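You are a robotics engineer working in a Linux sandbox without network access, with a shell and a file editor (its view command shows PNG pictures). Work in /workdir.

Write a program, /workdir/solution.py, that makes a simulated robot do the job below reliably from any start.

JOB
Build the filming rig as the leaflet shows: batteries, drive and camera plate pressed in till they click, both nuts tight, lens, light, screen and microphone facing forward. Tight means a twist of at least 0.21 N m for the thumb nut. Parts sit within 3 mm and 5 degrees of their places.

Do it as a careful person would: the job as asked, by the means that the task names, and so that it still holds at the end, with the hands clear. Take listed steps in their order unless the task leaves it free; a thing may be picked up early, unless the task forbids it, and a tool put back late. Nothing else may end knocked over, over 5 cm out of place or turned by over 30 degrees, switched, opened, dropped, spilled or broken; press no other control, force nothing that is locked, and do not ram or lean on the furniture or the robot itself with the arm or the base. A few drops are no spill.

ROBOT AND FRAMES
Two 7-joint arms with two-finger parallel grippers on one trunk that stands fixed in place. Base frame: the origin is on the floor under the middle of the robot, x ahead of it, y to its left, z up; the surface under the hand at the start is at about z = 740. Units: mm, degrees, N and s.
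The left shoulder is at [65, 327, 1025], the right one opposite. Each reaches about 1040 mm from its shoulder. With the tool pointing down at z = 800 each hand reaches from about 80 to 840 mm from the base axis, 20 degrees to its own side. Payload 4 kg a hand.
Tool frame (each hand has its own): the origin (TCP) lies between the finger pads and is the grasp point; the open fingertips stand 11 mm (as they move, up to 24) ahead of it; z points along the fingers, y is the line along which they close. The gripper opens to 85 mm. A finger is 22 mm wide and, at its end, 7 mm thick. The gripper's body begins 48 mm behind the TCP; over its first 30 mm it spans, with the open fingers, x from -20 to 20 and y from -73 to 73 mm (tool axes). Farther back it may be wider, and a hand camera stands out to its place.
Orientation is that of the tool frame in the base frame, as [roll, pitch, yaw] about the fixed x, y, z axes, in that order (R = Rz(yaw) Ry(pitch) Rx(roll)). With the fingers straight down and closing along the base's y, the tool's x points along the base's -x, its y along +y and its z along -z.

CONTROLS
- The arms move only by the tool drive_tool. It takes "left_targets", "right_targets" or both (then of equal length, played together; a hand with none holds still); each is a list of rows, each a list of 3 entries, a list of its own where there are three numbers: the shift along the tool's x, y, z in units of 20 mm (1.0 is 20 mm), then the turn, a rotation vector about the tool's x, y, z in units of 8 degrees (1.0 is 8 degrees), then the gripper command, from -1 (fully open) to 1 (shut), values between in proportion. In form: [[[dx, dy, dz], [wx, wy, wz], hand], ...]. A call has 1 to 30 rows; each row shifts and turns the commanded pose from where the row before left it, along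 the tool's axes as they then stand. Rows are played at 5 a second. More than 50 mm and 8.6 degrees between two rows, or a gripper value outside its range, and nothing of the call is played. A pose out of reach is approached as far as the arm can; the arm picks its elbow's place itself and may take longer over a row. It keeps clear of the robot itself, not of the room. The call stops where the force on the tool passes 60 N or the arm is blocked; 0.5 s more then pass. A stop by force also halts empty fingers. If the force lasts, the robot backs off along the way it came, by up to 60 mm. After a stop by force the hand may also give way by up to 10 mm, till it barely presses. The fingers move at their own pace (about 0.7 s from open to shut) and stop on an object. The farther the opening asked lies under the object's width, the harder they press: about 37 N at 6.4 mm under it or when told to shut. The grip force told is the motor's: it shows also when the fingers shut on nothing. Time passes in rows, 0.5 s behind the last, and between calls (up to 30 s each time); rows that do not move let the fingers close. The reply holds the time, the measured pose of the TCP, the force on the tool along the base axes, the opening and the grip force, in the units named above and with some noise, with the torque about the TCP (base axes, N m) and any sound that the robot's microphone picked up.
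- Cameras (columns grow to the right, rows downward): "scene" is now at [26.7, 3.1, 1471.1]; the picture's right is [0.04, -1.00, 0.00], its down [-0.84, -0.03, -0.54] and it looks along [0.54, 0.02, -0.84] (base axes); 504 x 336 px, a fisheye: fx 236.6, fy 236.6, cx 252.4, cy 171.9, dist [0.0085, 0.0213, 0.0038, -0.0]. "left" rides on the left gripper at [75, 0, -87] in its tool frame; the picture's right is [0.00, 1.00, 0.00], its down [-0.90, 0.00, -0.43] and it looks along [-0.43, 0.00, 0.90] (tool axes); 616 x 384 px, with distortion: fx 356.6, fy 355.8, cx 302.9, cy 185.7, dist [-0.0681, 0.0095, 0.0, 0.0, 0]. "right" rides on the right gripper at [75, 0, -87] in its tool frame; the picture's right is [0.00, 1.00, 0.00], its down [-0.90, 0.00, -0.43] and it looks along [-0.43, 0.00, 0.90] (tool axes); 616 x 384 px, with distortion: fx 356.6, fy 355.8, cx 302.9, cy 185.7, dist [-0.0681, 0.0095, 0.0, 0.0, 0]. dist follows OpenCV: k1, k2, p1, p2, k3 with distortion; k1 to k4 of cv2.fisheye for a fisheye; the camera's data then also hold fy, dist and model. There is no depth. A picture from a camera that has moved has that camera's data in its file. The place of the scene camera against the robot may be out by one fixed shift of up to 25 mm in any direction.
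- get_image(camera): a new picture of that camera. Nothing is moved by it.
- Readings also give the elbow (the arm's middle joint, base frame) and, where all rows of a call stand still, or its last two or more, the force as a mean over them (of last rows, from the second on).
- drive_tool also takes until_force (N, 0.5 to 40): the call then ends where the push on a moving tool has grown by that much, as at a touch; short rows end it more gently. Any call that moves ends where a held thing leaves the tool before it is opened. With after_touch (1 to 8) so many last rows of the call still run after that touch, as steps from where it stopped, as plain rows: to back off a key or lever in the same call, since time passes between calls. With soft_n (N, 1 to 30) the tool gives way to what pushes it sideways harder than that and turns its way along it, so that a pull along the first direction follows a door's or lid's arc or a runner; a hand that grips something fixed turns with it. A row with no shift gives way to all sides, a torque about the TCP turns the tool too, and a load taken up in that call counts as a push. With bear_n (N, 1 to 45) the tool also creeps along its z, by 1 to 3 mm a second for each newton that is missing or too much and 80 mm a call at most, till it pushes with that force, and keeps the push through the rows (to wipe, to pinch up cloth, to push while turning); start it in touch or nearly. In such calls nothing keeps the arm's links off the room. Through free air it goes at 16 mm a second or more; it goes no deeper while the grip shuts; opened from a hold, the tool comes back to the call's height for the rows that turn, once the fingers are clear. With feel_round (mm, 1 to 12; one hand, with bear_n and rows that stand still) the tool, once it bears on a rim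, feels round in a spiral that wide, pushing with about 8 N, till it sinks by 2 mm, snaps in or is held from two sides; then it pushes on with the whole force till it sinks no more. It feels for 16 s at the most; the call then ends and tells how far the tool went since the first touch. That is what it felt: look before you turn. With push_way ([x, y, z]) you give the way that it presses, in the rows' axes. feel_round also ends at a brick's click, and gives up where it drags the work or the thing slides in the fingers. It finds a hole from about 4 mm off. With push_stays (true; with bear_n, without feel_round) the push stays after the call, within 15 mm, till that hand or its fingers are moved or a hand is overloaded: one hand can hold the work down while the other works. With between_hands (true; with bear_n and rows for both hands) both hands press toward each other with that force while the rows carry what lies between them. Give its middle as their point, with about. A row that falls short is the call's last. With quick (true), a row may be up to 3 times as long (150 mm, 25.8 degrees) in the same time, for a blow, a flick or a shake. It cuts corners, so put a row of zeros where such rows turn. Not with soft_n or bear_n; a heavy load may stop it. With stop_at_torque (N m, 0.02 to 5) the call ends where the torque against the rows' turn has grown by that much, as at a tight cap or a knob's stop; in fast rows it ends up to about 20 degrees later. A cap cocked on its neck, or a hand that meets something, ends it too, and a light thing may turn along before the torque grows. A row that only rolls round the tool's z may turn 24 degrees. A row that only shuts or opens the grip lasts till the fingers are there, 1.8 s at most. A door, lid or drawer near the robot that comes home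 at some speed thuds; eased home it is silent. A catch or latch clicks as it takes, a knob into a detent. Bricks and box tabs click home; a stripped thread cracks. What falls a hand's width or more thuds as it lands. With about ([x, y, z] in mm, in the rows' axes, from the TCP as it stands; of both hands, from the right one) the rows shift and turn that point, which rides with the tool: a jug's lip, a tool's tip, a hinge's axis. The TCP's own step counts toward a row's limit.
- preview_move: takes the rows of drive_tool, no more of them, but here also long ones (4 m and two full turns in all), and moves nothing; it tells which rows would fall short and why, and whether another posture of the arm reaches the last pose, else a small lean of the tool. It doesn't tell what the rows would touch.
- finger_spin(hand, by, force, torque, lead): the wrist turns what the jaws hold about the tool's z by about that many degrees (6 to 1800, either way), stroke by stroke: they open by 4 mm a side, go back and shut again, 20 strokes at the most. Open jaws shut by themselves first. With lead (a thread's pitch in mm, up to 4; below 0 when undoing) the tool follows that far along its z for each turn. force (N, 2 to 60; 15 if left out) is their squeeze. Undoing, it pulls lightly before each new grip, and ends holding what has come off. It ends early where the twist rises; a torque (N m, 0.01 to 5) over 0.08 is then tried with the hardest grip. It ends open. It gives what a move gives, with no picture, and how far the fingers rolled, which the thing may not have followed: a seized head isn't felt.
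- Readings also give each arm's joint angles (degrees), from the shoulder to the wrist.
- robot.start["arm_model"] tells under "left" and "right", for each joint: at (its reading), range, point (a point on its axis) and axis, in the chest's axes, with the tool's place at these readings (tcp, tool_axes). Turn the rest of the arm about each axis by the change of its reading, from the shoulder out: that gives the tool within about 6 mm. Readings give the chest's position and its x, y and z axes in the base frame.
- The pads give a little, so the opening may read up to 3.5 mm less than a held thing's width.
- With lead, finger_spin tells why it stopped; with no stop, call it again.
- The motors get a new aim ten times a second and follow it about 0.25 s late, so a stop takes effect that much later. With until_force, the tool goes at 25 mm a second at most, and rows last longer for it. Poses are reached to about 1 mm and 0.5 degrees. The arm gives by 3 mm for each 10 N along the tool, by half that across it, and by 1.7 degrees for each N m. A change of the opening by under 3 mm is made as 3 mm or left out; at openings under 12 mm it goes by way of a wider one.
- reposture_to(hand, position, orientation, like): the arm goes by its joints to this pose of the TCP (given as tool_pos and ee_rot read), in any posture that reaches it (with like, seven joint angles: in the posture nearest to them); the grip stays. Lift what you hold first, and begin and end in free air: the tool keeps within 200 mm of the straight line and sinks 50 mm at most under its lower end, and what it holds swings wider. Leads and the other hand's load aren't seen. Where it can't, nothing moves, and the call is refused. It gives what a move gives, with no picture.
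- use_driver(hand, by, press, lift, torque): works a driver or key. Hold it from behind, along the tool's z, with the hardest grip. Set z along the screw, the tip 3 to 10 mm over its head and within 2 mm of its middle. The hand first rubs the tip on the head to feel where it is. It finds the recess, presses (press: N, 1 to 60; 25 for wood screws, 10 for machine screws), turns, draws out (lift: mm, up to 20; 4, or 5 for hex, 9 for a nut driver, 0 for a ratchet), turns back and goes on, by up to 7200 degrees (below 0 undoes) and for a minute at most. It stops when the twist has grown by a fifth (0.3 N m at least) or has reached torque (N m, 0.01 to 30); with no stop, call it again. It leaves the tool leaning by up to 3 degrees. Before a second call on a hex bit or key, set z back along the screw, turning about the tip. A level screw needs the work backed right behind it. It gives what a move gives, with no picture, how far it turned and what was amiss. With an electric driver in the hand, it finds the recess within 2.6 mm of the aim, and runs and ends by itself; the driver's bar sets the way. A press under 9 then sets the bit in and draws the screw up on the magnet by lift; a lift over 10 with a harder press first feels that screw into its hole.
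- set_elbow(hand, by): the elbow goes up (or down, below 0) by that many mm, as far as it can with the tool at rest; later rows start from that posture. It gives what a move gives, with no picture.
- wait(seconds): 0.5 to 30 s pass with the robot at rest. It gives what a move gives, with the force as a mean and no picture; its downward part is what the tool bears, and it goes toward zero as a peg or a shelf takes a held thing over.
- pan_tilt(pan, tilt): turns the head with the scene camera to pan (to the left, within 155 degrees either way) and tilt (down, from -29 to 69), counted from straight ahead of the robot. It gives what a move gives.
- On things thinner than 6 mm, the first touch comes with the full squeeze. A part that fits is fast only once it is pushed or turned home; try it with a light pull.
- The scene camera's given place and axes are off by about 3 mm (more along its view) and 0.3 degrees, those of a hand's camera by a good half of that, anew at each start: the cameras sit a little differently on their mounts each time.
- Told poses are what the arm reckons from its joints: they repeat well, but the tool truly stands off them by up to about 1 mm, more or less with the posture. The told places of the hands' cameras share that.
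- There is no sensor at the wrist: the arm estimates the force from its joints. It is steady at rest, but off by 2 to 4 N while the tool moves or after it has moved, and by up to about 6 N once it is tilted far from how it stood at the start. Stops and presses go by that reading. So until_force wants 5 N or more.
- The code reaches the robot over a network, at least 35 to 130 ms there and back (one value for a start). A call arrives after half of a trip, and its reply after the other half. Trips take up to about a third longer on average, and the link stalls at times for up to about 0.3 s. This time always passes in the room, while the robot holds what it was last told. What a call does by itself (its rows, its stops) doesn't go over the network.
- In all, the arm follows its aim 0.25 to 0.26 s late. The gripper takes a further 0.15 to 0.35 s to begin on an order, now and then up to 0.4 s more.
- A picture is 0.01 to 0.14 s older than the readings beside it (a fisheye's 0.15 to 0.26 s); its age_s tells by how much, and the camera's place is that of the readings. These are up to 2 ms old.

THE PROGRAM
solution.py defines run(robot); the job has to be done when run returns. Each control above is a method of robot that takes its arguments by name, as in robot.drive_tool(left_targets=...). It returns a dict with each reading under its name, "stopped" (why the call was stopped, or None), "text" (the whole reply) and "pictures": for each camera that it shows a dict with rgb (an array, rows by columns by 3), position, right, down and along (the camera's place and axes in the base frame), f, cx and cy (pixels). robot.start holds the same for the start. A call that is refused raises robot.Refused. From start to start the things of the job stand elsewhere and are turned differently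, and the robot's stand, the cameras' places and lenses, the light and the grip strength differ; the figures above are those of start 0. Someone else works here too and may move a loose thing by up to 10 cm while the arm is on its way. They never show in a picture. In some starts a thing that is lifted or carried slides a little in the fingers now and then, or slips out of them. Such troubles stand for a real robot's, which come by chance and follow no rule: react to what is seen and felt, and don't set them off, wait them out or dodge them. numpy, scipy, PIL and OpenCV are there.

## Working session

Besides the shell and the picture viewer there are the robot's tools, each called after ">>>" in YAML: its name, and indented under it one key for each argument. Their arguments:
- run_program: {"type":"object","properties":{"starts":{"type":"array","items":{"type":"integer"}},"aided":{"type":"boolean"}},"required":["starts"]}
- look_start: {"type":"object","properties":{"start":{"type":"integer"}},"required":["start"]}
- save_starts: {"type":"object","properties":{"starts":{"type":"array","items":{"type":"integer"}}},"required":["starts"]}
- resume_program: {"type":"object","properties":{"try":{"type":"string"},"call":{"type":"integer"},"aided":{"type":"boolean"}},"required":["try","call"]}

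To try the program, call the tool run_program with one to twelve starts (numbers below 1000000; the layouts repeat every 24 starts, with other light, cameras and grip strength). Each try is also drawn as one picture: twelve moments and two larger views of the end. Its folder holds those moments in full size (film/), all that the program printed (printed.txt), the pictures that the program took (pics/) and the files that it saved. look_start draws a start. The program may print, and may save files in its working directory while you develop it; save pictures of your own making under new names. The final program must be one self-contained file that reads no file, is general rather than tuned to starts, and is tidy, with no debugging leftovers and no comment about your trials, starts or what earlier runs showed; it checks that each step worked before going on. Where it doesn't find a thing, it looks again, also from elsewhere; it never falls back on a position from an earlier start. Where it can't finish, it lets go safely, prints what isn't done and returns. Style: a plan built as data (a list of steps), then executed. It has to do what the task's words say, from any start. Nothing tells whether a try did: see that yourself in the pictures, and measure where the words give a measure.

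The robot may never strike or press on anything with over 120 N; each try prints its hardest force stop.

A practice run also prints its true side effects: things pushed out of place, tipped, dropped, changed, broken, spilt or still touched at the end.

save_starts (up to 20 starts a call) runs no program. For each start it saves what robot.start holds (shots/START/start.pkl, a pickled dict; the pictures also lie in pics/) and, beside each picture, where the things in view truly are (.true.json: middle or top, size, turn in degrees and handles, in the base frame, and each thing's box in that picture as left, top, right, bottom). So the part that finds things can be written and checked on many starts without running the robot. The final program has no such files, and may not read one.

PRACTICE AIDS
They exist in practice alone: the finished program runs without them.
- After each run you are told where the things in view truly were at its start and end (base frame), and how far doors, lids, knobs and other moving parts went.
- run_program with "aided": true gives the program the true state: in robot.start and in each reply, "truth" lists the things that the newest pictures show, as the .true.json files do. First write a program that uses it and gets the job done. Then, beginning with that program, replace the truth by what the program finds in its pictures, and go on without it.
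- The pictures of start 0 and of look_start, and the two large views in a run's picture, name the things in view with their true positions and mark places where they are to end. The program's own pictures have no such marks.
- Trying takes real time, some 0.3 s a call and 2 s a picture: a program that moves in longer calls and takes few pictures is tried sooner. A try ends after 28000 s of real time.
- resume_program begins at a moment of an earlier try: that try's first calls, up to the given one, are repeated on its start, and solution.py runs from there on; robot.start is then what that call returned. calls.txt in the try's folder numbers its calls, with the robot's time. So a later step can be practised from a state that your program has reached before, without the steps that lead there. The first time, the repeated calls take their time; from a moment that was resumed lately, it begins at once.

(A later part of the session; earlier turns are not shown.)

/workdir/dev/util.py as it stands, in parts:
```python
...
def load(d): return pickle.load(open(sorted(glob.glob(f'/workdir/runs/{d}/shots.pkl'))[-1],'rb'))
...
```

```bash
cd /workdir && cat src/d_sight.py src/e_find.py
```

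```text
# ------------------------------------------------------------------------------- sight

def ramp(values, low, high):
    return np.clip((values - low) / (high - low), 0, 1)


def colour_maps(rgb):
    """How well each pixel matches each colour, with the green board as the reference."""
    logs = np.log(rgb.astype(np.float32) + 8)
    red, blue, light = logs[..., 0] - logs[..., 1], logs[..., 2] - logs[..., 1], logs.mean(axis=2)
    board = (red + 0.7 * blue < -0.16) & (red > -0.3) & (red < -0.08) & (blue < 0.02) & (light > 4.4)
    reference = [np.median(c[board]) for c in (red, blue, light)] if board.mean() > 0.02 else (-0.17, -0.08, 5.1)
    red, blue, light = red - reference[0] - 0.19, blue - reference[1] - 0.12, light - reference[2]
    glare = ramp(rgb[..., 1], 205, 240) * ramp(rgb[..., 0], 242, 230)
    muted = ramp(red - blue, 0.24, 0.14) * ramp(blue - red, 0.42, 0.3) * ramp(red, -0.42, -0.32)
    plain = muted * np.maximum(ramp(red + blue - 0.09 * glare, -0.25, -0.17), ramp(light, -0.85, -1.15))
    green = ramp(red + blue, -0.45, -0.6) * ramp(red, -0.22, -0.32)
    warm = ramp(red - blue, 0.12, 0.24) * ramp(red, 0.55, 0.42) * ramp(blue, -0.6, -0.48)
    brown = warm * ramp(red - 0.1 * light, 0.17, 0.24)
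    return {'plain': plain, 'grey': plain, 'dark': plain * ramp(light, 0.15, -0.15),
            'white': muted * ramp(red, -0.16, -0.11) * ramp(light, -0.8, -0.4),
            'green': green, 'cell': np.maximum(plain, green), 'screen': np.maximum(green, ramp(light, -0.6, -1.0)),
            'red': ramp(red + 2 * blue, 0.05, 0.25) * ramp(red, 0.15, 0.3), 'brown': brown,
            'orange': ramp(red - blue, 0.62, 0.85) * ramp(blue, -0.35, -0.5), 'wood': warm * ramp(light, -0.8, -0.5),
            'blue': ramp(blue - red, 0.35, 0.55) * ramp(blue, 0.08, 0.2),
            'board': ramp(np.hypot(red + 0.19, blue + 0.12), 0.1, 0.06) * ramp(light, -1.1, -0.8)}


class View:
    """A hand camera's picture, with the camera's and the hand's pose."""

    def __init__(self, picture, tool, opening, mount=np.eye(4)):
        self.told = shift(*picture['position'])
        axes = np.column_stack([picture['right'], picture['down'], picture['along']])
        self.told[:3, :3] = Rotation.from_matrix(axes).as_matrix()
        self.camera = self.told @ mount
        self.focal = np.array([picture['f'], picture.get('fy', picture['f'])])
        self.centre = np.array([picture['cx'], picture['cy']])
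        self.k1, self.k2 = picture.get('dist', (0, 0))[:2]
        self.rgb = np.asarray(picture['rgb'], np.uint8)
        self.size = np.array(self.rgb.shape[1::-1])
        self.smooth = cv2.GaussianBlur(self.rgb.astype(np.float32), (0, 0), 0.7)
        self.tool, self.fingers = tool, hand_shape(round(opening), True)

    @property
    def eye(self):
        return self.camera[:3, 3]

    @cached_property
    def colours(self):
        return {name: np.uint8(255 * match) for name, match in colour_maps(self.smooth).items()}

    def project(self, points):
        """The pixels of the points, and which of them lie in the picture."""
        local = apply(inverse(self.camera), points)
        flat = local[..., :2] / np.maximum(local[..., 2:], 1.0)
        r2 = np.minimum(np.sum(flat * flat, axis=-1, keepdims=True), 3.0)
        pixels = flat * (1 + r2 * (self.k1 + r2 * self.k2)) * self.focal + self.centre
        return pixels, np.all((pixels > 3) & (pixels < self.size - 4), axis=-1) & (local[..., 2] > 20)

    def unhidden(self, points, others):
        """Which points neither the fingers nor the other (shape, pose) pairs cover."""
        clear = np.ones(len(points), bool)
        rays = unit(points - self.eye)
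        for shape, pose in [(self.fingers, self.tool), *others]:
            to_middle = apply(pose, shape.middle) - self.eye
            near = clear & (to_middle @ to_middle - (rays @ to_middle) ** 2 < shape.radius ** 2)
            if near.any():
                back = inverse(pose)
                clear[near] = ~shape.hides(apply(back, points[near]), apply(back, self.eye))
        return clear

    def cover(self, items):
        """The mask of the pixels on which these (shape, pose) pairs are seen."""
        mask = np.zeros(self.rgb.shape[:2], np.uint8)
        for shape, pose in items:
            for corners in shape.hulls:
                pixels, inside = self.project(apply(pose, corners))
                if inside.any() or self.project(apply(pose, corners.mean(axis=0)))[1]:
                    cv2.fillConvexPoly(mask, cv2.convexHull(np.int32(np.clip(pixels.round(), -3000, 3000))), 1)
        return cv2.dilate(mask, np.ones((5, 5))) > 0

    def layers(self, image, origin, cells, step):
        """Yields the image as it falls on each level of a grid, indexed by x and y."""
        lens = np.array([[self.focal[0], 0, self.centre[0]], [0, self.focal[1], self.centre[1]], [0, 0, 1]])
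        straight = cv2.undistort(cv2.blur(image, (3, 3)), lens, np.array([self.k1, self.k2, 0, 0]))
        back = inverse(self.camera)
        for level in range(cells[2]):
            plane = lens @ np.column_stack([back[:3, 1] * step, back[:3, 0] * step, apply(back, origin + Z * level * step)])
            yield cv2.warpPerspective(straight, plane, (cells[1], cells[0]), flags=cv2.INTER_LINEAR | cv2.WARP_INVERSE_MAP)

    def edges_near(self, pixels, normals, reach, tint):
        """Along each normal: where the colour changes fastest, how fast, and how much the tint fades there."""
        steps = np.arange(-np.ceil(reach) - 2, np.ceil(reach) + 2.1, 0.5)
        lines = np.float32(pixels[:, None] + steps[:, None] * normals[:, None])
        aside = np.float32(normals[:, None, ::-1] * [1.2, -1.2])
        profile = sum(cv2.remap(self.smooth, lines + k * aside, None, cv2.INTER_CUBIC, borderMode=cv2.BORDER_REPLICATE)
                      for k in (-1, 0, 1)) / 3
        tinted = cv2.remap(self.colours[tint], lines, None, cv2.INTER_LINEAR, borderMode=cv2.BORDER_REPLICATE) / 255
        slope = norm(profile[:, 4:-2] - profile[:, 2:-4])
        before, here, after = slope[:, :-2], slope[:, 1:-1], slope[:, 2:]
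        peak = (here > before) & (here >= after) & (here > 2.5)
        fine = 0.25 * (after - before) / np.maximum(2 * here - before - after, 1e-6)
        return steps[4:-4] + peak * fine, peak * here, np.maximum(tinted[:, :-8] - tinted[:, 8:], 0)


class Tracing:
    """A model's outline in one view, with the picture's edges that lie near it."""

    def __init__(self, view, shape, pose, others, reach):
        points, along, outward, rim = shape.outline(apply(inverse(pose), view.eye))
        world = apply(pose, points)
        pixels, keep = view.project(world)
        keep[keep] = view.unhidden(world[keep], others)
        slopes = (view.project(world[:, None] + 0.1 * np.eye(3))[0] - pixels[:, None]) * 10
        tangents, outward = (np.einsum('nji,nj->ni', slopes, v @ pose[:3, :3].T) for v in (along, outward))
        scale = view.focal[0] / norm(world - view.eye)
        length = np.minimum(norm(tangents) / scale, 1)
        normals = unit(tangents[:, ::-1] * [1, -1])
        normals[np.sum(normals * outward, axis=1) < 0] *= -1
        keep &= length > 0.15
        self.view, self.points, self.world, self.rim = view, points[keep], world[keep], rim[keep]
        self.scale, self.weight = scale[keep], length[keep] * np.where(self.rim, 1.0, 0.5)
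        self.slope = np.einsum('ni,nji->nj', normals[keep], slopes[keep])
        if keep.any():
            reach = max(3, reach * self.scale.max())
            self.offsets, strengths, fade = view.edges_near(pixels[keep], normals[keep], reach, shape.tint)
            fitting = np.where(self.rim[:, None], (fade + 0.1) / (fade.max(axis=1, keepdims=True) + 0.1), 1 - 0.5 * fade)
            self.strengths = strengths * fitting ** 2

    def match(self, world, tolerance):
        """For outline points now at world: pixels to the likeliest edge, and trust in it."""
        gaps = self.offsets - np.sum((world - self.world) * self.slope, axis=1)[:, None]
        sigma = np.maximum(tolerance * self.scale, 0.7)[:, None]
        nearness = np.exp(-0.5 * (gaps / sigma) ** 2)
        best = np.arange(len(gaps)), np.argmax(np.sqrt(self.strengths) * nearness, axis=1)
        return gaps[best], nearness[best] * self.strengths[best] / (self.strengths[best] + 8.0)


def trace(views, shape, pose, others, reach):
    tracings = (Tracing(view, shape, pose, others, reach) for view in views)
    return [t for t in tracings if len(t.points) > 3]


def nudged(pose, step, pivot):
    return shift(*(pivot + step[:3])) @ turn(step[3:]) @ shift(*-pivot) @ pose


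def leverage(slope, arms):
    """Pixels per mm of shift and per degree of turn."""
    return np.hstack([slope, np.radians(np.cross(arms, slope))])


FREE = (30, 30, 30, 30, 30, 30)


def fit(views, shape, pose, others=(), tolerances=(3, 1.5, 0.7, 0.3), freedom=FREE, axes=None):
    """Moves a model till its edges lie on the pictures' edges.

    freedom tells how far it may stray from pose, along and about the axes of a frame.
    Returns the pose and the share of the model's outline that the pictures bear out.
    """
    axes = shift(*apply(pose, shape.middle)) if axes is None else axes
    pivot, to_world = axes[:3, 3], np.kron(np.eye(2), axes[:3, :3])
    stiffness = to_world @ np.diag(1 / np.square(np.array(freedom, float))) @ to_world.T
    strayed, support = np.zeros(6), 0.0
    for tolerance in tolerances:
        tracings = trace(views, shape, pose, others, 2.5 * tolerance)
        if not tracings:
            return pose, 0.0
        weight = np.concatenate([t.weight for t in tracings])
        rows = np.vstack([leverage(t.slope, t.world - pivot) for t in tracings])
        for _ in range(4):
            gaps, trust = np.hstack([t.match(apply(pose, t.points), tolerance) for t in tracings])
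            weighted = rows.T * (weight * trust / (1 + tolerance) ** 2)
            step = np.linalg.solve(weighted @ rows + stiffness + 0.02 * np.eye(6),
                                   weighted @ gaps - stiffness @ strayed)
            pose, strayed = nudged(pose, step, pivot), strayed + step
        support = weight @ trust / weight.sum()
    return pose, support


def calibrate(views, shape, pose):
    """Fits a still model and the camera's true seat on the hand to views from several sides."""
    mount, strayed = np.eye(4), np.zeros(12)
    stiffness = np.diag(1 / np.square([*FREE, 1.0, 1.0, 1.0, 0.2, 0.2, 0.2]))
    for tolerance in (4, 3, 2, 1.5, 1, 0.7, 0.5, 0.3, 0.3):
        pivot, matrix, pull = apply(pose, shape.middle), stiffness.copy(), -stiffness @ strayed
        for t in trace(views, shape, pose, (), 2.5 * tolerance):
            axes = t.view.camera[:3, :3]
            rows = np.hstack([leverage(t.slope, t.world - pivot), -leverage(t.slope @ axes, (t.world - t.view.eye) @ axes)])
            gaps, trust = t.match(t.world, tolerance)
            matrix += rows.T * (trust * t.weight) @ rows
            pull += rows.T @ (trust * t.weight * gaps)
        step = np.linalg.solve(matrix, pull)
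        pose, mount = nudged(pose, step[:6], pivot), mount @ shift(*step[6:9]) @ turn(step[9:])
        strayed += step
        for view in views:
            view.camera = view.told @ mount
    return pose, mount


# ----------------------------------------------------------------------------- finding

TABLE_Z = 740.0
BOARD_Z = TABLE_Z + 8
VOXEL = 4.0


def likeness(views, shape, pose, others=()):
    """How well the pictures' colours agree with the model's, from 0 to 1."""
    matches = {}
    for view in views:
        world = apply(pose, shape.skin + 0.4 * shape.skin_normals)
        pixels, seen = view.project(world)
        seen &= np.sum(unit(view.eye - world) @ pose[:3, :3] * shape.skin_normals, axis=1) > 0.2
        seen[seen] = view.unhidden(world[seen], [(shape, pose), *others])
        for colour in set(shape.skin_colours[seen]) - {'metal'}:
            columns, rows = pixels[seen & (shape.skin_colours == colour)].round().astype(int).T
            matches.setdefault(colour, []).extend(view.colours[colour][rows, columns] / 255)
    if not matches:
        return 0.0
    return np.average([np.mean(m) for m in matches.values()], weights=[min(len(m), 12) for m in matches.values()])


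def best_views(views, point, count=5):
    showing = [view for view in views if view.project(point)[1]]
    return sorted(showing, key=lambda view: norm(view.eye - point) + 200 * ~view.unhidden(point[None], [])[0])[:count]


def colour_hull(views, tint, known, origin, cells):
    """For each voxel, how surely all views show the tint there, the known parts aside."""
    total = np.zeros((cells[2], cells[0], cells[1], 2), np.float32)
    for view in views:
        explained = view.cover(known)
        if tint == 'cell':
            explained &= (view.colours['green'] < 128) | view.cover([k for k in known if k[0] is BATTERY.shape])
        usable = ~(explained | view.cover([(view.fingers, view.tool)]))
        image = np.float32(np.dstack([usable * view.colours[tint] / 255, usable]))
        for level, layer in enumerate(view.layers(image, origin, cells, VOXEL)):
            total[level] += layer
    return np.ascontiguousarray(((total[..., 0] / np.maximum(total[..., 1], 1.5)) ** 2).transpose(1, 2, 0))


@lru_cache(maxsize=None)
def templates(kind):
    """For each way of lying and each heading: the turn, and voxels in and around the part."""
    shape, chance = kind.shape, np.random.default_rng(0)
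    skin, normals = (a[shape.skin_colours != 'metal'] for a in (shape.skin, shape.skin_normals))
    inner, outer = skin - min(2, shape.solids[0].half.min()) * normals, skin + 7 * normals
    turns, probes, drops = [], [], []
    for rest in kind.rests:
        beside = ~(shape.hides(outer, 1e4 * rest[2, :3]) | shape.hides(outer, -1e4 * rest[2, :3]))
        above = normals @ rest[2, :3] > 0.5
        share = (shape.distance(outer) > 4) * (0.8 * beside / beside.sum() + 0.2 * above / above.sum())
        pairs = np.stack([chance.choice(inner, 90), chance.choice(outer, 90, p=share / share.sum())], axis=1) - shape.middle
        upright = abs(rest[2, 2]) > 0.99
        sweep = 0 if upright and kind.round_about is Z else 90 if upright and kind.reversible else 180
        for angle in spaced(sweep, min(15, np.degrees(7 / shape.radius))):
            turns.append(turn(angle * Z) @ rest)
            probes.append(np.round(apply(turns[-1], pairs) / VOXEL).astype(int))
            drops.append(-apply(rest, shape.corners - shape.middle)[:, 2].min())
    return turns, probes, drops


def proposals(views, kind, known, low, high, count):
    """The poses between the corners low and high at which the part best fills its colour hull."""
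    margin = kind.shape.radius + 12
    origin = np.array([low[0] - margin, low[1] - margin, TABLE_Z - 12])
    cells = [int(n) for n in np.ceil((high + margin * np.array([1, 1, 2]) - origin) / VOXEL)]
    hull = colour_hull(views, kind.shape.tint, known, origin, cells)
    strides, border = np.array(hull.strides) // hull.itemsize, int(margin / VOXEL)
    likely = ndimage.maximum_filter(hull.max(axis=2), 3) > 0.45
    pace = 1 if kind.shape.radius < 60 else 2
    columns = (pace * np.argwhere(likely[border:-border:pace, border:-border:pace]) + border) @ strides[:2]
    found = []
    for turned, probes, drop in zip(*templates(kind)):
        levels = np.round((np.arange(low[2], high[2] + 1, 2 * VOXEL) + drop - origin[2]) / VOXEL).astype(int)
        spots, offsets = (columns[:, None] + levels).ravel(), probes @ strides
        for used, kept in ((14, 600), (40, 80), (90, 12)):
            values = hull.ravel().take(spots[:, None, None] + offsets[:used], mode='clip').mean(axis=1)
            scores = values[:, 0] - 0.8 * values[:, 1]
            order = np.argsort(-scores)[:kept]
            spots, scores = spots[order], scores[order]
        found += [(score, spot, turned) for score, spot in zip(scores, spots)]
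    chosen = []
    for _, spot, turned in sorted(found, key=lambda item: -item[0]):
        middle = origin + VOXEL * np.array(np.unravel_index(spot, hull.shape))
        near = [pose for pose in chosen if norm(apply(pose, kind.shape.middle) - middle) < 0.8 * kind.shape.radius]
        if len(near) < 4 and all(np.sum(pose[:3, :3] * turned[:3, :3]) < 2.8 for pose in near):
            chosen.append(shift(*middle) @ turned @ shift(*-kind.shape.middle))
            if len(chosen) == count:
                break
    return chosen


def lowest(kind, pose):
    return apply(pose, kind.shape.corners)[:, 2].min()


def levelled(kind, pose):
    """The nearest pose in which the part stands exactly as it does in the rig."""
    if kind.round_about is Y:
        flat = turn((heading(pose[:3, 1]) - 90) * Z)
    else:
        pose = max((pose @ same for same in kind.symmetries), key=lambda p: p[2, 2])
        flat = turn(swing(pose[:3, 2], Z)) @ pose
    return placed(apply(pose, kind.shape.middle), flat) @ shift(*-kind.shape.middle)


def judged(views, kind, pose, others, tolerances=(4, 2, 1, 0.5)):
    """Fits a loose part near a pose. Returns how well edges and colours agree, and the pose."""
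    shape = kind.shape
    views = best_views(views, apply(pose, shape.solids[0].middle))
    results = [fit(views, shape, pose, others, tolerances)] if kind.pinches or kind.tilt(pose) >= 8 else []
    if min(kind.tilt(p) for p in [pose] + [r[0] for r in results]) < 8:
        standing = levelled(kind, results[0][0] if results and kind.tilt(results[0][0]) < 8 else pose)
        height = lowest(kind, standing)
        standing[2, 3] += (BOARD_Z - height) * (abs(height - BOARD_Z) < 9)
        standing, support = fit(views, shape, standing, others, tolerances, (30, 30, 0.3, 1e-3, 1e-3, 30))
        results.append((standing, support * 1.05))
    pose, support = max(results, key=lambda result: result[1])
    afloat = ramp(lowest(kind, pose), TABLE_Z - 12, TABLE_Z - 2)
    usual = 1.0 if kind.tilt(pose) < 35 else 0.9
    return support * likeness(views, shape, pose, others) * afloat * usual, pose


def find(views, kind, parts, low, high):
    """The best (score, pose) for a part whose foot lies between two corners, given the other parts."""
    others = [(part.kind.shape, part.pose) for part in parts]
    alike = ('plain', 'cell') if kind.shape.tint in ('plain', 'cell') else (kind.shape.tint,)
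    known = [(part.kind.shape, part.pose) for part in parts if part.kind.shape.tint in alike]
    results = [judged(views, kind, pose, others) for pose in proposals(views, kind, known, low, high, 8)]
    if not results:
        return 0.0, None
    best = max(results, key=lambda result: result[0])
    flips = [kind.turned(180 * axis) for axis in (X, Y, Z)]
    flips = [flip for flip in flips if not any(np.allclose(flip, same) for same in kind.symmetries)]
    return max([best] + [judged(views, kind, best[1] @ flip, others) for flip in flips], key=lambda result: result[0])
```

```bash
cd /workdir && cat dev/build.py dev/util.py dev/lib0.py dev/dims.py dev/tfind.py; cat solution.py | tail -80
```

```text
import glob,sys
src=''.join(open(f).read() for f in sorted(glob.glob('/workdir/src/*.py')))
open('/workdir/dev/S.py','w').write(src)
if len(sys.argv)>1:
    extra=''.join('\n\n'+open(f).read() for f in sys.argv[1:] if f!='final')
    open('/workdir/solution.py','w').write(src+extra)
import sys,pickle,glob,time
sys.path.insert(0,'/workdir/dev')
from S import *
from mont import mont
np.set_printoptions(precision=2,suppress=True,linewidth=170)
def toolof(r,h):
    T=shift(*r[h+'_tool_pos']);T[:3,:3]=Rotation.from_euler('xyz',r[h+'_ee_rot'],degrees=True).as_matrix();return T
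def mkview(s,mount=None):
    h=s['cam'];v=View(s,toolof(s['read'],h),s['read'][h+'_grip_width'],mount[h] if mount else np.eye(4));v.shot=s;return v
def load(d): return pickle.load(open(sorted(glob.glob(f'/workdir/runs/{d}/shots.pkl'))[-1],'rb'))
def ortho(v,pose,xr,yr,z,res):
    gx,gy=np.meshgrid(np.arange(*xr,res),np.arange(yr[1],yr[0],-res))
    px,_=v.project(apply(pose,np.dstack([gx,gy,gx*0+z])))
    return cv2.remap(v.rgb,px.astype(np.float32),None,cv2.INTER_CUBIC)
def draw(v,items,size=400,crop=True,gam=0.8,others=(),sc=1):
    P=[]
    for sh,po in items:
        t=Tracing(v,sh,po,others,1);P.append(v.project(t.world)[0])
    A=np.vstack(P) if P else np.zeros((0,2))
    if crop and len(A):
        c=(A.max(0)+A.min(0))/2;r=(A.max(0)-A.min(0)).max()/2+10;k=size/2/r;o=size/2-k*c;dim=(size,size)
    elif crop: k=size/616;o=np.zeros(2);dim=(size,size)
    else: k=sc;o=np.zeros(2);dim=(int(616*sc),int(384*sc))
    im=cv2.warpAffine(v.rgb,np.array([[k,0,o[0]],[0,k,o[1]]],float),dim,flags=cv2.INTER_CUBIC)
    im=(255*(im/255.)**gam).astype(np.uint8)
    for p in A*k+o: cv2.circle(im,(int(p[0]*16),int(p[1]*16)),14,(255,0,255) if not crop else (255,255,0),-1,cv2.LINE_AA,4)
    return im
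KN={'rig base':BASE,'rig battery':BATTERY,'video drive':DRIVE,'camera plate':PLATE,'video camera':CAMERA,'wooden grip':GRIP,'top bar':BAR,'thumb nut':NUT,'video light':LIGHT,'sound receiver':RECEIVER,'microphone cradle':CRADLE,'warm filter':FILTER,'microphone':MICROPHONE}
def truepose(t): return shift(*t['centre'])@turn(Z*t['yaw'])@shift(*-KN[t['name']].shape.middle)
import numpy as np, cv2, pickle, time, os
from scipy.spatial.transform import Rotation as Rot

def rpy(a): return Rot.from_euler('xyz', a, degrees=True).as_matrix()
def Rz(a): return Rot.from_euler('z', a, degrees=True).as_matrix()
def Ry(a): return Rot.from_euler('y', a, degrees=True).as_matrix()
def Rx(a): return Rot.from_euler('x', a, degrees=True).as_matrix()
DOWN = np.diag([-1., 1., -1.])
CAMP = np.array([75., 0, -87.])
CAMR = np.array([[0, 1, 0], [-0.9026, 0, -0.4305], [-0.4305, 0, 0.9026]]).T

class Bot:
    def __init__(s, robot):
        s.r = robot; s.last = robot.start; s.g = {h: 1 - 2*min(85, robot.start[h+'_grip_width'])/85 for h in ('left', 'right')}
        s.shots = []
    def pose(s, h): return np.array(s.last[h+'_tool_pos'], float), rpy(s.last[h+'_ee_rot'])
    def rows(s, h, p, R, step=45., ang=8.):
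        p0, R0 = s.pose(h)
        rv = Rot.from_matrix(R0.T @ R).as_rotvec()
        n = int(max(1, np.ceil(np.linalg.norm(p-p0)/step), np.ceil(np.degrees(np.linalg.norm(rv))/ang)))
        out = []
        for i in range(n):
            Ri = R0 @ Rot.from_rotvec(rv*i/n).as_matrix()
            out.append([(Ri.T @ (p-p0)/n/20).tolist(), (np.degrees(rv)/n/8).tolist(), s.g[h]])
        return out
    def move(s, h, p, R=None, step=45., ang=8., **k):
        if R is None: R = s.pose(h)[1]
        rows = s.rows(h, np.array(p, float), R, step, ang)
        for i in range(0, len(rows), 30):
            s.last = s.r.drive_tool(**{h+'_targets': rows[i:i+30]}, **k)
            if s.last['stopped']: break
        return s.last
    def grip(s, h, w):
        s.g[h] = float(np.clip(1-2*w/85, -1, 1))
        s.last = s.r.drive_tool(**{h+'_targets': [[[0,0,0],[0,0,0],s.g[h]]]*2})
        return s.last
    def shot(s, h, tag=''):
        d = s.r.get_image(camera=h)
        p = dict(d['pictures'][h]); p['truth'] = d.get('truth'); p['cam'] = h; p['tag'] = tag
        p['read'] = {k: v for k, v in s.last.items() if k not in ('pictures', 'text', 'truth', 'arm_model')}
        s.shots.append(p); return p
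    def look(s, h, cam, at, up):
        cam = np.array(cam, float); z = np.array(at, float)-cam; z /= np.linalg.norm(z)
        x = np.cross(z, up); x /= np.linalg.norm(x); y = np.cross(z, x)
        R = np.c_[x, y, z] @ CAMR.T
        return s.move(h, cam - R@CAMP, R)
    def save(s): pickle.dump(s.shots, open('shots.pkl', 'wb'))

SH={'left':np.array([60,330.]),'right':np.array([60,-330.])}
def wrap(a): return (a+180)%360-180
def azim(h,p): return np.degrees(np.arctan2(p[1]-SH[h][1],p[0]-SH[h][0]))
def down(phi,lean=0): return Rz(phi)@Ry(-lean)@np.diag([1.,-1,-1])
def split(R):
    z=R[:,2]; ax=np.cross([0,0,-1.],z); s=np.linalg.norm(ax)
    sw=ax/s*np.arctan2(s,-z[2]) if s>1e-9 else np.zeros(3)
    Q=Rot.from_rotvec(-sw).as_matrix()@R
    return sw,np.degrees(np.arctan2(Q[1,0],Q[0,0]))
def go(s,h,p,R,step=45.,ang=8.,**k):
    p=np.array(p,float);p0,R0=s.pose(h); s0,f0=split(R0); s1,f1=split(R)
    sg=1 if h=='right' else -1
    j=sg*s.last[h+'_joint angles'][6]
    f0=azim(h,p0)+j+wrap(f0-azim(h,p0)-j); f1=azim(h,p)+wrap(f1-azim(h,p))
    n=int(max(1,np.ceil(np.linalg.norm(p-p0)/step),np.ceil((abs(f1-f0)+np.degrees(np.linalg.norm(s1-s0)))/ang)))
    rows=[];Ra=R0
    for i in range(1,n+1):
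        t=i/n;Rb=Rot.from_rotvec(s0+(s1-s0)*t).as_matrix()@down(f0+(f1-f0)*t)
        rows.append([(Ra.T@(p-p0)/n/20).tolist(),(np.degrees(Rot.from_matrix(Ra.T@Rb).as_rotvec())/8).tolist(),s.g[h]]);Ra=Rb
    for i in range(0,n,30):
        s.last=s.r.drive_tool(**{h+'_targets':rows[i:i+30]},**k)
        if s.last['stopped']: print('STOP',s.last['stopped']);break
    q,Q=s.pose(h)
    log(h,'go',p.round(),round(f1),'err',(q-p).round(1),np.degrees(Rot.from_matrix(Q@R.T).as_rotvec()).round(1),s.last[h+'_joint angles'],s.last['clock'])
    return s.last
Bot.go=go
def log(*a):
    with open('log.txt','a') as f: print(*a,file=f)
def lookat(s,h,cam,at,up):
    cam = np.array(cam, float); z = np.array(at, float)-cam; z /= np.linalg.norm(z)
    x = np.cross(z, up); x /= np.linalg.norm(x); y = np.cross(z, x)
    R = np.c_[x, y, z] @ CAMR.T
    return s.go(h, cam - R@CAMP, R)
Bot.look=lookat
def still(s,h,n=2):
    s.last=s.r.drive_tool(**{h+'_targets':[[[0,0,0],[0,0,0],s.g[h]]]*n});return s.last
Bot.still=still
from util import *
from types import SimpleNamespace as NS
def sock(x,y,w,d,z,wall,c='grey'):
    return [box(around(x,w),around(y,d),z,c),box(around(x,w-2*wall),around(y,d-2*wall),(z[1],z[1]),'dark',facing=Z)]
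M={}
M['rig base']=(dict(t=10,b1=-95.5,b2=-14.5,by=45,bw=64,bd=44,bh=18,dx=88,dy=50,dw=58,dd=20,dh=24,px=0,py=-20,pw=58,pd=46,ph=16,wall=3,r1=-110,r2=110,ry=-20,rd=8,rr=1),
 lambda p:[box(270,150,(0,p.t),'dark',1),*sock(p.b1,p.by,p.bw,p.bd,(p.t,p.bh),p.wall),*sock(p.b2,p.by,p.bw,p.bd,(p.t,p.bh),p.wall),*sock(p.dx,p.dy,p.dw,p.dd,(p.t,p.dh),p.wall),*sock(p.px,p.py,p.pw,p.pd,(p.t,p.ph),p.wall),post(p.r1,p.ry,(p.t-2,133),p.rd,'dark',p.rr),post(p.r2,p.ry,(p.t-2,133),p.rd,'dark',p.rr)])
M['video camera']=(dict(h=68,lx=6,lz=36,ld=50,ly=-58.5,lr=2,d1=36,d1d=20,d1h=72,d2=-42,d2d=16,d2h=72,d3=-23,d3d=8,d3h=71,y1=0,y2=0,y3=0,h1=-15,h2=15,hy=0,hd=7),
 lambda p:[box(112,45,(0,p.h),'dark',1.5),barrel(p.lx,(p.ly,-20),p.lz,p.ld,'dark',p.lr),post(p.d1,p.y1,(66,p.d1h),p.d1d,'dark',.5),post(p.d2,p.y2,(66,p.d2h),p.d2d,'dark',.5),post(p.d3,p.y3,(66,p.d3h),p.d3d,'dark',.5),post(p.h1,p.hy,(0,0),p.hd,'dark',facing=-Z),post(p.h2,p.hy,(0,0),p.hd,'dark',facing=-Z)])
M['camera plate']=(dict(h=14,w=50,p1=-15,p2=15,py=0,pd=4.5),lambda p:[box(p.w,38,(0,p.h),'red',1),post(p.p1,p.py,(10,21),p.pd,'grey',1.5),post(p.p2,p.py,(10,21),p.pd,'grey',1.5)])
M['thumb nut']=(dict(d=28,r=1,hd=8.5,hb=8.5),lambda p:[post(0,0,(0,14),p.d,'red',p.r),post(0,0,(14,14),p.hd,'dark',facing=Z),post(0,0,(0,0),p.hb,'dark',facing=-Z)])
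M['wooden grip']=(dict(a=5,b=95,e=30,hd=9,hb=12),lambda p:[post(0,0,(p.a,p.b),33,'brown',0.5),post(0,0,(0,100),p.e,'brown',0),post(0,0,(100,100),p.hd,'dark',facing=Z),post(0,0,(0,0),p.hb,'dark',facing=-Z)])
M['warm filter']=(dict(h=62,t=3),lambda p:[box(64,p.t,(0,p.h),'orange',0.3)])
M['sound receiver']=(dict(z=21,r=2,f=14,fy=0,w=36),lambda p:[box(p.w,18,(p.z,56),'white',p.r),box(p.f,around(p.fy,p.f),(0,25),'grey',1)])
M['rig battery']=(dict(r=2,b=28,h=26),lambda p:[box(56,36,(0,p.h),'grey',p.r),box(p.b,35.4,(p.h,p.h),'green',facing=Z)])
M['video drive']=(dict(r=2,h=60),lambda p:[box(50,12,(0,p.h),'blue',p.r)])
M['microphone cradle']=(dict(z=20,z2=24,z3=28,y1=17,y2=22,x1=10.5,x2=14.8,h=44,w=29.6,l=44,f=14),
 lambda p:[box(p.f,p.f,(0,22),'grey',1),box(p.w,p.l,(p.z,p.z2),'red',.7)]+[box(p.w,tuple(sorted((j*p.y1,j*p.y2))),(22,p.z3),'red') for j in(-1,1)]+[box(tuple(sorted((i*p.x1,i*p.x2))),tuple(sorted((j*p.y1,j*p.y2))),(22,p.h),'red') for i in(-1,1) for j in (-1,1)])
M['video light']=(dict(z=20,h=70,w=72,rx=32.5,lx=29,ly=-14,ry=-17,lz=23,f=14,fy=0,pz0=25,pz1=66,ley=-14),
 lambda p:[box(p.f,around(p.fy,p.f),(0,24),'grey',1),box(p.w,18,(p.z,p.h),'dark',1),box(70,(p.ley,-8),(p.z,p.lz),'dark'),box(64,(-9,-9),(p.pz0,p.pz1),'white',facing=-Y)]+[s for i in(-1,1) for s in (box(tuple(sorted((i*p.rx,i*36))),(p.ry,-8),(p.z,72),'dark'),box(tuple(sorted((i*p.lx,i*36))),(p.ry,p.ly),(p.z,72),'dark'))])
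M['microphone']=(dict(d=20,e=65,s=30,h0=-64,h1=-29,hr=5,hd=26),lambda p:[barrel(0,(-40,p.e),0,p.d,'dark',1.5),barrel(0,p.s,0,24,'grey',0.5),barrel(0,(p.h0,-40),0,p.hd,'grey',p.hr),barrel(0,(-50,p.h1),0,p.hd,'grey',1)])
M['top bar']=(dict(t=6,s1=-60,s2=0,s3=60,sy=0,sw=22,wall=3,h1=-110,h2=110,hy=0,hd=9),lambda p:[box(256,36,(0,p.t),'grey',0)]+[s for x in(p.s1,p.s2,p.s3) for s in sock(x,p.sy,p.sw,p.sw,(p.t,21),p.wall)]+[post(x,p.hy,(p.t,p.t),p.hd,'dark',facing=Z) for x in (p.h1,p.h2)])
def mk(n,p): return Shape(M[n][1](NS(**p)),4.03 if n in('rig base','top bar','video camera') else 2.53)
def truepose(t,sh): return shift(*t['centre'])@turn(Z*t['yaw'])@shift(*-sh.middle)
def solve(n,views,poses):
    p=dict(M[n][0]);p0=dict(p);K=list(p);sh=mk(n,p)
    poses=[fit([v],sh,P,freedom=(3,3,3,1,1,1))[0] for v,P in zip(views,poses)]
    for tol in (1.5,1,.7,.5,.4,.3,.3):
        sh=mk(n,p);shs=[mk(n,{**p,k:p[k]+1e-5}) for k in K];N=len(K)+6*len(views)
        H=np.eye(N)*0.3;g=np.zeros(N);g[:len(K)]=-0.3*np.array([p[k]-p0[k] for k in K])
        for i,(v,P) in enumerate(zip(views,poses)):
            t=Tracing(v,sh,P,(),3*tol);e=apply(inverse(P),v.eye);A=sh.outline(e)[0]
            if len(t.points)<5: continue
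            J=np.zeros((len(t.points),N))
            for j,s2 in enumerate(shs):
                B=s2.outline(e)[0];d=B[None]-t.points[:,None];ix=norm(d).argmin(1);d=d[np.arange(len(ix)),ix]/1e-5;d[norm(d)>10]=0
                J[:,j]=np.sum(d@P[:3,:3].T*t.slope,1)
            J[:,len(K)+6*i:len(K)+6*i+6]=leverage(t.slope,t.world-apply(P,sh.middle))
            r,w=t.match(t.world,tol);w=w*t.weight
            H+=J.T*w@J;g+=J.T@(w*r)
        x=np.linalg.solve(H,g)
        for j,k in enumerate(K): p[k]+=x[j]
        poses=[nudged(P,x[len(K)+6*i:len(K)+6*i+6],apply(P,sh.middle)) for i,P in enumerate(poses)]
    print(n,' '.join(f'{k}={v:.1f}' for k,v in p.items()))
    return mk(n,p),poses
if __name__=='__main__':
  S=load('006_start0');out={}
  for n in M:
    sh=mk(n,M[n][0]);ss=[s for s in S if s['tag']==n]
    if n=='rig base': ss+=[s for k in range(24,30) for s in load(f'007_start{k}') if s['tag']=='cal']
    V=[mkview(s) for s in ss];P=[]
    for k,s in enumerate(ss):
        t=[t for t in s['truth'] if t['name']==n][0];h=ss[0]['cam']
        if n=='rig base' or k<3: Q=truepose(t,sh)
        else:
            Q=toolof(s['read'],h)@inverse(toolof(ss[2]['read'],h))@P[2];Q=shift(*(t['centre']-apply(Q,sh.middle)))@Q
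        P.append(Q)
    if n=='top bar':
        ex=[s for k in(27,) for s in load(f'007_start{k}') if s['cam']=='right' and s['tag']=='survey'];V+=[mkview(s) for s in ex];P+=[shift(625,-525,756)]*len(ex)
    sh,P=solve(n,V,P);out[n]=[draw(v,[(sh,Q)],300,gam=.6) for v,Q in zip(V,P)]
  mont([out[n][i] for n,L in (('video camera',(1,3,6)),('microphone cradle',(1,2,4)),('video light',(1,2,3)),('microphone',(2,3)),('wooden grip',(2,4)),('thumb nut',(2,)),('top bar',(2,))) for i in L],5)
from util import *
from types import SimpleNamespace as NS
ORDER=['rig base','video drive','warm filter','wooden grip','wooden grip','camera plate','microphone cradle','thumb nut','thumb nut','video camera','top bar','rig battery','rig battery','microphone','video light','sound receiver']
for k in eval(sys.argv[1]):
    S=[s for s in load(f'*_start{k}') if s['tag']!='cal2'];V=[mkview(s) for s in S];T=S[0]['truth']
    d=[t for t in T if t['name']=='video drive'][0]['centre'];c=np.array([d[0]-110,d[1]+90,0])
    parts=[];line=[];t00=time.time()
    for n in ORDER:
        t0=time.time();K=KN[n];sc,P=find(V,K,parts,c+[-230,-520,740],c+[240,520,760]);m=apply(P,K.shape.middle)
        if K is BASE:
            for h in ('left','right'):
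                W=[v for v in V if v.shot['cam']==h and v.project(P[:3,3])[1]]
                Q,Mt=calibrate(W,K.shape,P);t=[t for t in T if t['name']==n][0]
                if len(sys.argv)>2: print(h,len(W),Mt[:3,3],turn_of(Mt),apply(Q,K.shape.middle)-t['centre'],turn_of(Q@turn(Z*90)),'|',*[(inverse(Q)@fit([v],K.shape,Q)[0])[:3,3].round(1) for v in W[-4:]])
        t=min((t for t in T if t['name']==n),key=lambda t:norm(m-t['centre']));e=m-t['centre']
        dy=wrap(heading(P[:3,0])-t['yaw']) if n!='microphone' else wrap(heading(P[:3,1])-90-t['yaw'])
        if K.reversible: dy=wrap(2*dy)/2
        tilt=angle_between(P[:3,2],Z)
        if K.either_way_up: tilt=min(tilt,180-tilt)
        if K.round_about is Z: dy=0
        if K.round_about is Y: tilt=0
        parts.append(NS(kind=K,pose=P));line.append(f'{sc:.2f}')
        if norm(e)>5 or abs(dy)>4 or abs(tilt-t['tilt'])>6: print('  ',k,n,round(sc,2),e.round(1),round(dy,1),round(tilt),t['tilt'],round(time.time()-t0,1),len(templates(K)[0]),len(K.rests))
    print(k,*line,round(time.time()-t00))
def wrap(a): return (a+180)%360-180
def azim(h,p): return np.degrees(np.arctan2(p[1]-SH[h][1],p[0]-SH[h][0]))
def down(phi,lean=0): return Rz(phi)@Ry(-lean)@np.diag([1.,-1,-1])
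def split(R):
    z=R[:,2]; ax=np.cross([0,0,-1.],z); s=np.linalg.norm(ax)
    sw=ax/s*np.arctan2(s,-z[2]) if s>1e-9 else np.zeros(3)
    Q=Rot.from_rotvec(-sw).as_matrix()@R
    return sw,np.degrees(np.arctan2(Q[1,0],Q[0,0]))
def go(s,h,p,R,step=45.,ang=8.,**k):
    p=np.array(p,float);p0,R0=s.pose(h); s0,f0=split(R0); s1,f1=split(R)
    sg=1 if h=='right' else -1
    j=sg*s.last[h+'_joint angles'][6]
    f0=azim(h,p0)+j+wrap(f0-azim(h,p0)-j); f1=azim(h,p)+wrap(f1-azim(h,p))
    n=int(max(1,np.ceil(np.linalg.norm(p-p0)/step),np.ceil((abs(f1-f0)+np.degrees(np.linalg.norm(s1-s0)))/ang)))
    rows=[];Ra=R0
    for i in range(1,n+1):
        t=i/n;Rb=Rot.from_rotvec(s0+(s1-s0)*t).as_matrix()@down(f0+(f1-f0)*t)
        rows.append([(Ra.T@(p-p0)/n/20).tolist(),(np.degrees(Rot.from_matrix(Ra.T@Rb).as_rotvec())/8).tolist(),s.g[h]]);Ra=Rb
    for i in range(0,n,30):
        s.last=s.r.drive_tool(**{h+'_targets':rows[i:i+30]},**k)
        if s.last['stopped']: print('STOP',s.last['stopped']);break
    q,Q=s.pose(h)
    log(h,'go',p.round(),round(f1),'err',(q-p).round(1),np.degrees(Rot.from_matrix(Q@R.T).as_rotvec()).round(1),s.last[h+'_joint angles'],s.last['clock'])
    return s.last
Bot.go=go
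def log(*a):
    with open('log.txt','a') as f: print(*a,file=f)
def lookat(s,h,cam,at,up):
    cam = np.array(cam, float); z = np.array(at, float)-cam; z /= np.linalg.norm(z)
    x = np.cross(z, up); x /= np.linalg.norm(x); y = np.cross(z, x)
    R = np.c_[x, y, z] @ CAMR.T
    return s.go(h, cam - R@CAMP, R)
Bot.look=lookat
def still(s,h,n=2):
    s.last=s.r.drive_tool(**{h+'_targets':[[[0,0,0],[0,0,0],s.g[h]]]*n});return s.last
Bot.still=still
def plan(s,h,p,R,n=None,step=48,ang=8.4):
    p=np.array(p,float);p0,R0=s.cmd[h]; s0,f0=split(R0); s1,f1=split(R)
    j=(1 if h=='right' else -1)*s.last[h+'_joint angles'][6]
    f0=azim(h,p0)+j+wrap(f0-azim(h,p0)-j); f1=azim(h,p)+wrap(f1-azim(h,p))
    if n is None: return int(max(1,np.ceil(np.linalg.norm(p-p0)/step),np.ceil(np.hypot(abs(f1-f0),np.degrees(np.linalg.norm(s1-s0)))*1.05/ang)))
    rows=[];Ra=R0
    for i in range(1,n+1):
        t=i/n;Rb=Rot.from_rotvec(s0+(s1-s0)*t).as_matrix()@down(f0+(f1-f0)*t)
        rows.append([(Ra.T@(p-p0)/n/20).tolist(),(np.degrees(Rot.from_matrix(Ra.T@Rb).as_rotvec())/8).tolist(),s.g[h]]);Ra=Rb
    s.cmd[h]=(p,R)
    return rows
def err(s,h):
    q,Q=s.pose(h);p,R=s.cmd[h]
    return h,(q-p).round(1),np.degrees(Rot.from_matrix(Q@R.T).as_rotvec()).round(1),s.last['clock']
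def both(s,G,quick=False,tail=1):
    k=dict(step=100,ang=16) if quick else {}
    n=max(plan(s,h,*g,**k) for h,g in G.items())
    rows={h:plan(s,h,*g,n=n)+[[[0,0,0],[0,0,0],s.g[h]]]*tail for h,g in G.items()}
    t=time.time()
    for i in range(0,n+tail,30):
        s.last=s.r.drive_tool(**{h+'_targets':r[i:i+30] for h,r in rows.items()},**({'quick':True} if quick else {}))
        if s.last['stopped']: print(s.last['stopped'])
    for h in G: log(n,round(time.time()-t,1),*err(s,h),s.last[h+'_joint angles'])
def run(robot):
    t0=time.time()
    b=Bot(robot);b.cmd={h:b.pose(h) for h in SH}
    T=robot.start['truth']
    d=[t for t in T if t['name']=='video drive'][0]['centre'];mx,my=d[0]-110,d[1]+90
    for i,(dx,dy) in enumerate([(-110,270),(-110,450),(110,450),(110,270),(110,90),(-110,90)]):
        both(b,{'left':([mx+dx-31,my+dy,1095],down(0,25)),'right':([mx+dx-31,my+dy-540,1095],down(0,25))},quick=(i==0))
        b.shot('left','survey');b.shot('right','survey')
    if int(os.getcwd().split('start')[-1])<30:
      c=[t for t in T if t['name']=='rig base'][0]['centre']
      for h,o in (('left','right'),('right','left')):
        sg=1 if h=='left' else -1
        p=np.array([c[0]-20,c[1]+sg*40,925.])
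        for i,f in enumerate((-120,0,120)):
            both(b,{h:(p,down(azim(h,p)+f)),o:([400,-sg*480,1095],down(0))});b.shot(h,'cal')
            if i==2:
                for k in range(3): b.still(h,1);log('   still',*err(b,h))
                b.shot(h,'cal2')
                for k in range(3):
                    both(b,{h:(b.cmd[h][0]+[0.3,0,0],b.cmd[h][1])},tail=0)
    b.save(); print(round(time.time()-t0))
```

```bash
cd /workdir && cat dev/mont.py dev/tab.py && python3 - <<'E'
import pickle,numpy as np
d=pickle.load(open('shots/0/start.pkl','rb'))
print(d.keys())
import pprint
pprint.pprint(d['arm_model'],width=170,compact=True)
E
cat shots/0/pics/*scene.true.json | head -c 3000
```

```text
import sys,pickle,numpy as np,cv2
def mont(ims,cols,out='/workdir/dev/m.png',sc=1.0):
    h=max(i.shape[0] for i in ims);w=max(i.shape[1] for i in ims);rows=-(-len(ims)//cols)
    W=np.zeros((rows*h,cols*w,3),np.uint8)
    for k,i in enumerate(ims): W[k//cols*h:k//cols*h+i.shape[0],k%cols*w:k%cols*w+i.shape[1]]=i
    if sc!=1: W=cv2.resize(W,None,fx=sc,fy=sc,interpolation=cv2.INTER_AREA if sc<1 else cv2.INTER_CUBIC)
    cv2.imwrite(out,W[...,::-1])
if __name__=='__main__':
    S=pickle.load(open(sys.argv[1]+'/shots.pkl','rb'))
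    idx=eval(sys.argv[2]);mont([S[i]['rgb'] for i in idx],int(sys.argv[3]),sc=float(sys.argv[4]) if len(sys.argv)>4 else 1)
import json,glob,numpy as np,pickle
from collections import defaultdict
def things(s):
    T={}
    for c in ('scene','left','right'):
        for t in json.load(open(f'/workdir/shots/{s}/pics/000_{c}.true.json'))['things']:
            T[(t['name'],tuple(t['centre']))]=t
    return list(T.values())
if __name__=='__main__':
    by=defaultdict(list)
    for s in range(24):
        T=things(s)
        b=[t for t in T if t['name']=='rig base'][0]
        a=np.radians(b['yaw']+90);R=np.array([[np.cos(a),np.sin(a)],[-np.sin(a),np.cos(a)]])
        d=pickle.load(open(f'shots/{s}/start.pkl','rb'))
        print(s,len(T),b['centre'],b['yaw'],b['size'],b['foot_top_z'],d['left_tool_pos'],d['right_tool_pos'])
        for t in T:
            p=R@(np.array(t['centre'][:2])-b['centre'][:2])
            by[t['name']].append((s,int(p[0]),int(p[1]),int(t['yaw']),tuple(int(v) for v in t['size']),t['tilt'],t['foot_top_z'][0]-b['foot_top_z'][0]))
    for n,v in by.items():
        print(n,set(x[4:] for x in v))
        print('   ',' '.join(f'({x[1]},{x[2]},{x[3]})' for x in v))
dict_keys(['stopped', 'text', 'clock', 'left_tool_pos', 'left_ee_rot', 'left_contact_force', 'left_torque', 'left_grip_width', 'left_grip_force', 'left_joint angles', 'left_elbow', 'right_tool_pos', 'right_ee_rot', 'right_contact_force', 'right_torque', 'right_grip_width', 'right_grip_force', 'right_joint angles', 'right_elbow', 'chest position', 'chest axes', 'head pan, tilt', 'pictures', 'arm_model'])
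{'left': {'at': [122.26, -45.31, 69.71, 92.76, 43.06, 102.22, 131.16],
          'axis': [[0.0, 0.0, -1.0], [0.8456, -0.5338, 0.0], [0.3795, 0.6012, 0.7032], [0.6453, 0.3727, -0.6668], [0.644, -0.735, 0.2124], [0.7521, 0.6591, 0.0005],
                   [0.0009, -0.0002, -1.0]],
          'point': [[60.0, 330.0, -128.4], [64.5, 327.1, 0.0], [149.8, 450.2, 147.9], [225.5, 574.3, 300.1], [355.6, 418.7, 348.7], [423.7, 340.8, 371.2],
                    [423.7, 340.6, 203.7]],
          'range': [[-175.0, 175.0], [-126.0, 126.0], [-175.0, 175.0], [2.0, 145.0], [-175.0, 175.0], [-117.0, 117.0], [-175.0, 175.0]],
          'slides': [False, False, False, False, False, False, False],
          'tcp': [423.8, 340.6, 61.7],
          'tool_axes': [[-1.0, -0.0013, -0.0009], [-0.0013, 1.0, -0.0002], [0.0009, -0.0002, -1.0]]},
 'right': {'at': [43.72, 20.96, -1.97, 86.7, 0.69, 72.34, 134.17],
           'axis': [[0.0, 0.0, 1.0], [-0.6911, 0.7228, 0.0], [-0.2586, -0.2472, -0.9338], [-0.7139, 0.7001, 0.0123], [-0.6645, -0.683, 0.3032], [-0.7165, 0.6975, 0.0008],
                    [0.0005, -0.0007, 1.0]],
           'point': [[60.0, -330.0, -128.4], [63.7, -333.9, 0.0], [122.5, -286.5, 196.5], [172.4, -230.0, 393.0], [306.3, -83.2, 329.9], [376.6, -10.7, 297.8],
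                     [376.4, -10.5, 130.3]],
           'range': [[-175.0, 175.0], [-126.0, 126.0], [-175.0, 175.0], [2.0, 145.0], [-175.0, 175.0], [-117.0, 117.0], [-175.0, 175.0]],
           'slides': [False, False, False, False, False, False, False],
           'tcp': [376.3, -10.4, -11.7],
           'tool_axes': [[-1.0, 0.0011, 0.0005], [0.0011, 1.0, 0.0007], [-0.0005, 0.0007, -1.0]]}}
{"time_s": 0.0, "things": [{"name": "rig base", "centre": [438.0, 33.0, 814.0], "size": [270.0, 150.0, 133.0], "yaw": -89.0, "tilt": 0, "foot_top_z": [748.0, 881.0], "box": [210, 162, 291, 202]}, {"name": "wooden grip", "centre": [526.0, 336.0, 798.0], "size": [33.0, 33.0, 100.0], "yaw": -68.0, "tilt": 0, "foot_top_z": [748.0, 848.0], "box": [163, 140, 179, 162]}, {"name": "wooden grip", "centre": [558.0, -233.0, 798.0], "size": [33.0, 33.0, 100.0], "yaw": 106.0, "tilt": 0, "foot_top_z": [748.0, 848.0], "box": [316, 138, 331, 160]}, {"name": "video camera", "centre": [377.0, 397.0, 784.0], "size": [112.0, 81.0, 72.0], "yaw": -45.0, "tilt": 0, "foot_top_z": [748.0, 820.0], "box": [128, 168, 164, 203]}, {"name": "top bar", "centre": [460.0, -384.0, 764.0], "size": [256.0, 36.0, 21.0], "yaw": 173.0, "tilt": 3, "foot_top_z": [748.0, 781.0], "box": [353, 152, 370, 211]}, {"name": "video light", "centre": [575.0, -162.0, 784.0], "size": [72.0, 26.0, 72.0], "yaw": -173.0, "tilt": 0, "foot_top_z": [748.0, 820.0], "box": [299, 134, 311, 157]}, {"name": "warm filter", "centre": [531.0, 425.0, 779.0], "size": [64.0, 3.0, 62.0], "yaw": 1.0, "tilt": 0, "foot_top_z": [748.0, 810.0], "box": [147, 142, 157, 165]}, {"name": "sound receiver", "centre": [582.0, 228.0, 776.0], "size": [36.0, 18.0, 56.0], "yaw": 151.0, "tilt": 0, "foot_top_z": [748.0, 804.0], "box": [196, 136, 207, 150]}, {"name": "microphone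 cradle", "centre": [317.0, -97.0, 770.0], "size": [30.0, 45.0, 45.0], "yaw": -83.0, "tilt": 0, "foot_top_z": [748.0, 793.0], "box": [284, 203, 297, 219]}, {"name": "microphone", "centre": [454.0, -267.0, 766.0], "size": [26.0, 129.0, 26.0], "yaw": -89.0, "tilt": 0, "foot_top_z": [753.0, 779.0], "box": [329, 162, 340, 195]}, {"name": "rig battery", "centre": [634.0, 165.0, 761.0], "size": [56.0, 36.0, 26.0], "yaw": 39.0, "tilt": 0, "foot_top_z": [748.0, 774.0], "box": [213, 129, 228, 145]}, {"name": "thumb nut", "centre": [337.0, 267.0, 755.0], "size": [29.0, 29.0, 14.0], "yaw": -31.0, "tilt": 0, "foot_top_z": [748.0, 762.0], "box": [177, 200, 186, 208]}, {"name": "rig battery", "centre": [622.0, 74.0, 761.0], "size": [56.0, 36.0, 26.0], "yaw": -152.0, "tilt": 0, "foot_top_z": [748.0, 774.0]}, {"name": "thumb nut", "centre": [475.0, -308.0, 755.0], "size": [29.0, 29.0, 14.0], "yaw": -86.0, "tilt": 0, "foot_top_z": [748.0, 762.0], "box": [339, 171, 347, 179]}, {"name": "video drive", "centre": [590.0, -54.0, 778.0], "size": [50.0, 12.0, 60.0], "yaw": 1.0, "tilt": 0, "foot_top_z": [748.0, 808.0]}, {"name": "camera plate", "centre": [317.0, 185.0, 758.0], "size": [50.0, 38.0, 21.0], "yaw": -161.0, "tilt": 0, "foot_top_z": [748.0, 769.0], "box": [197, 201, 211, 220]}]}
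```

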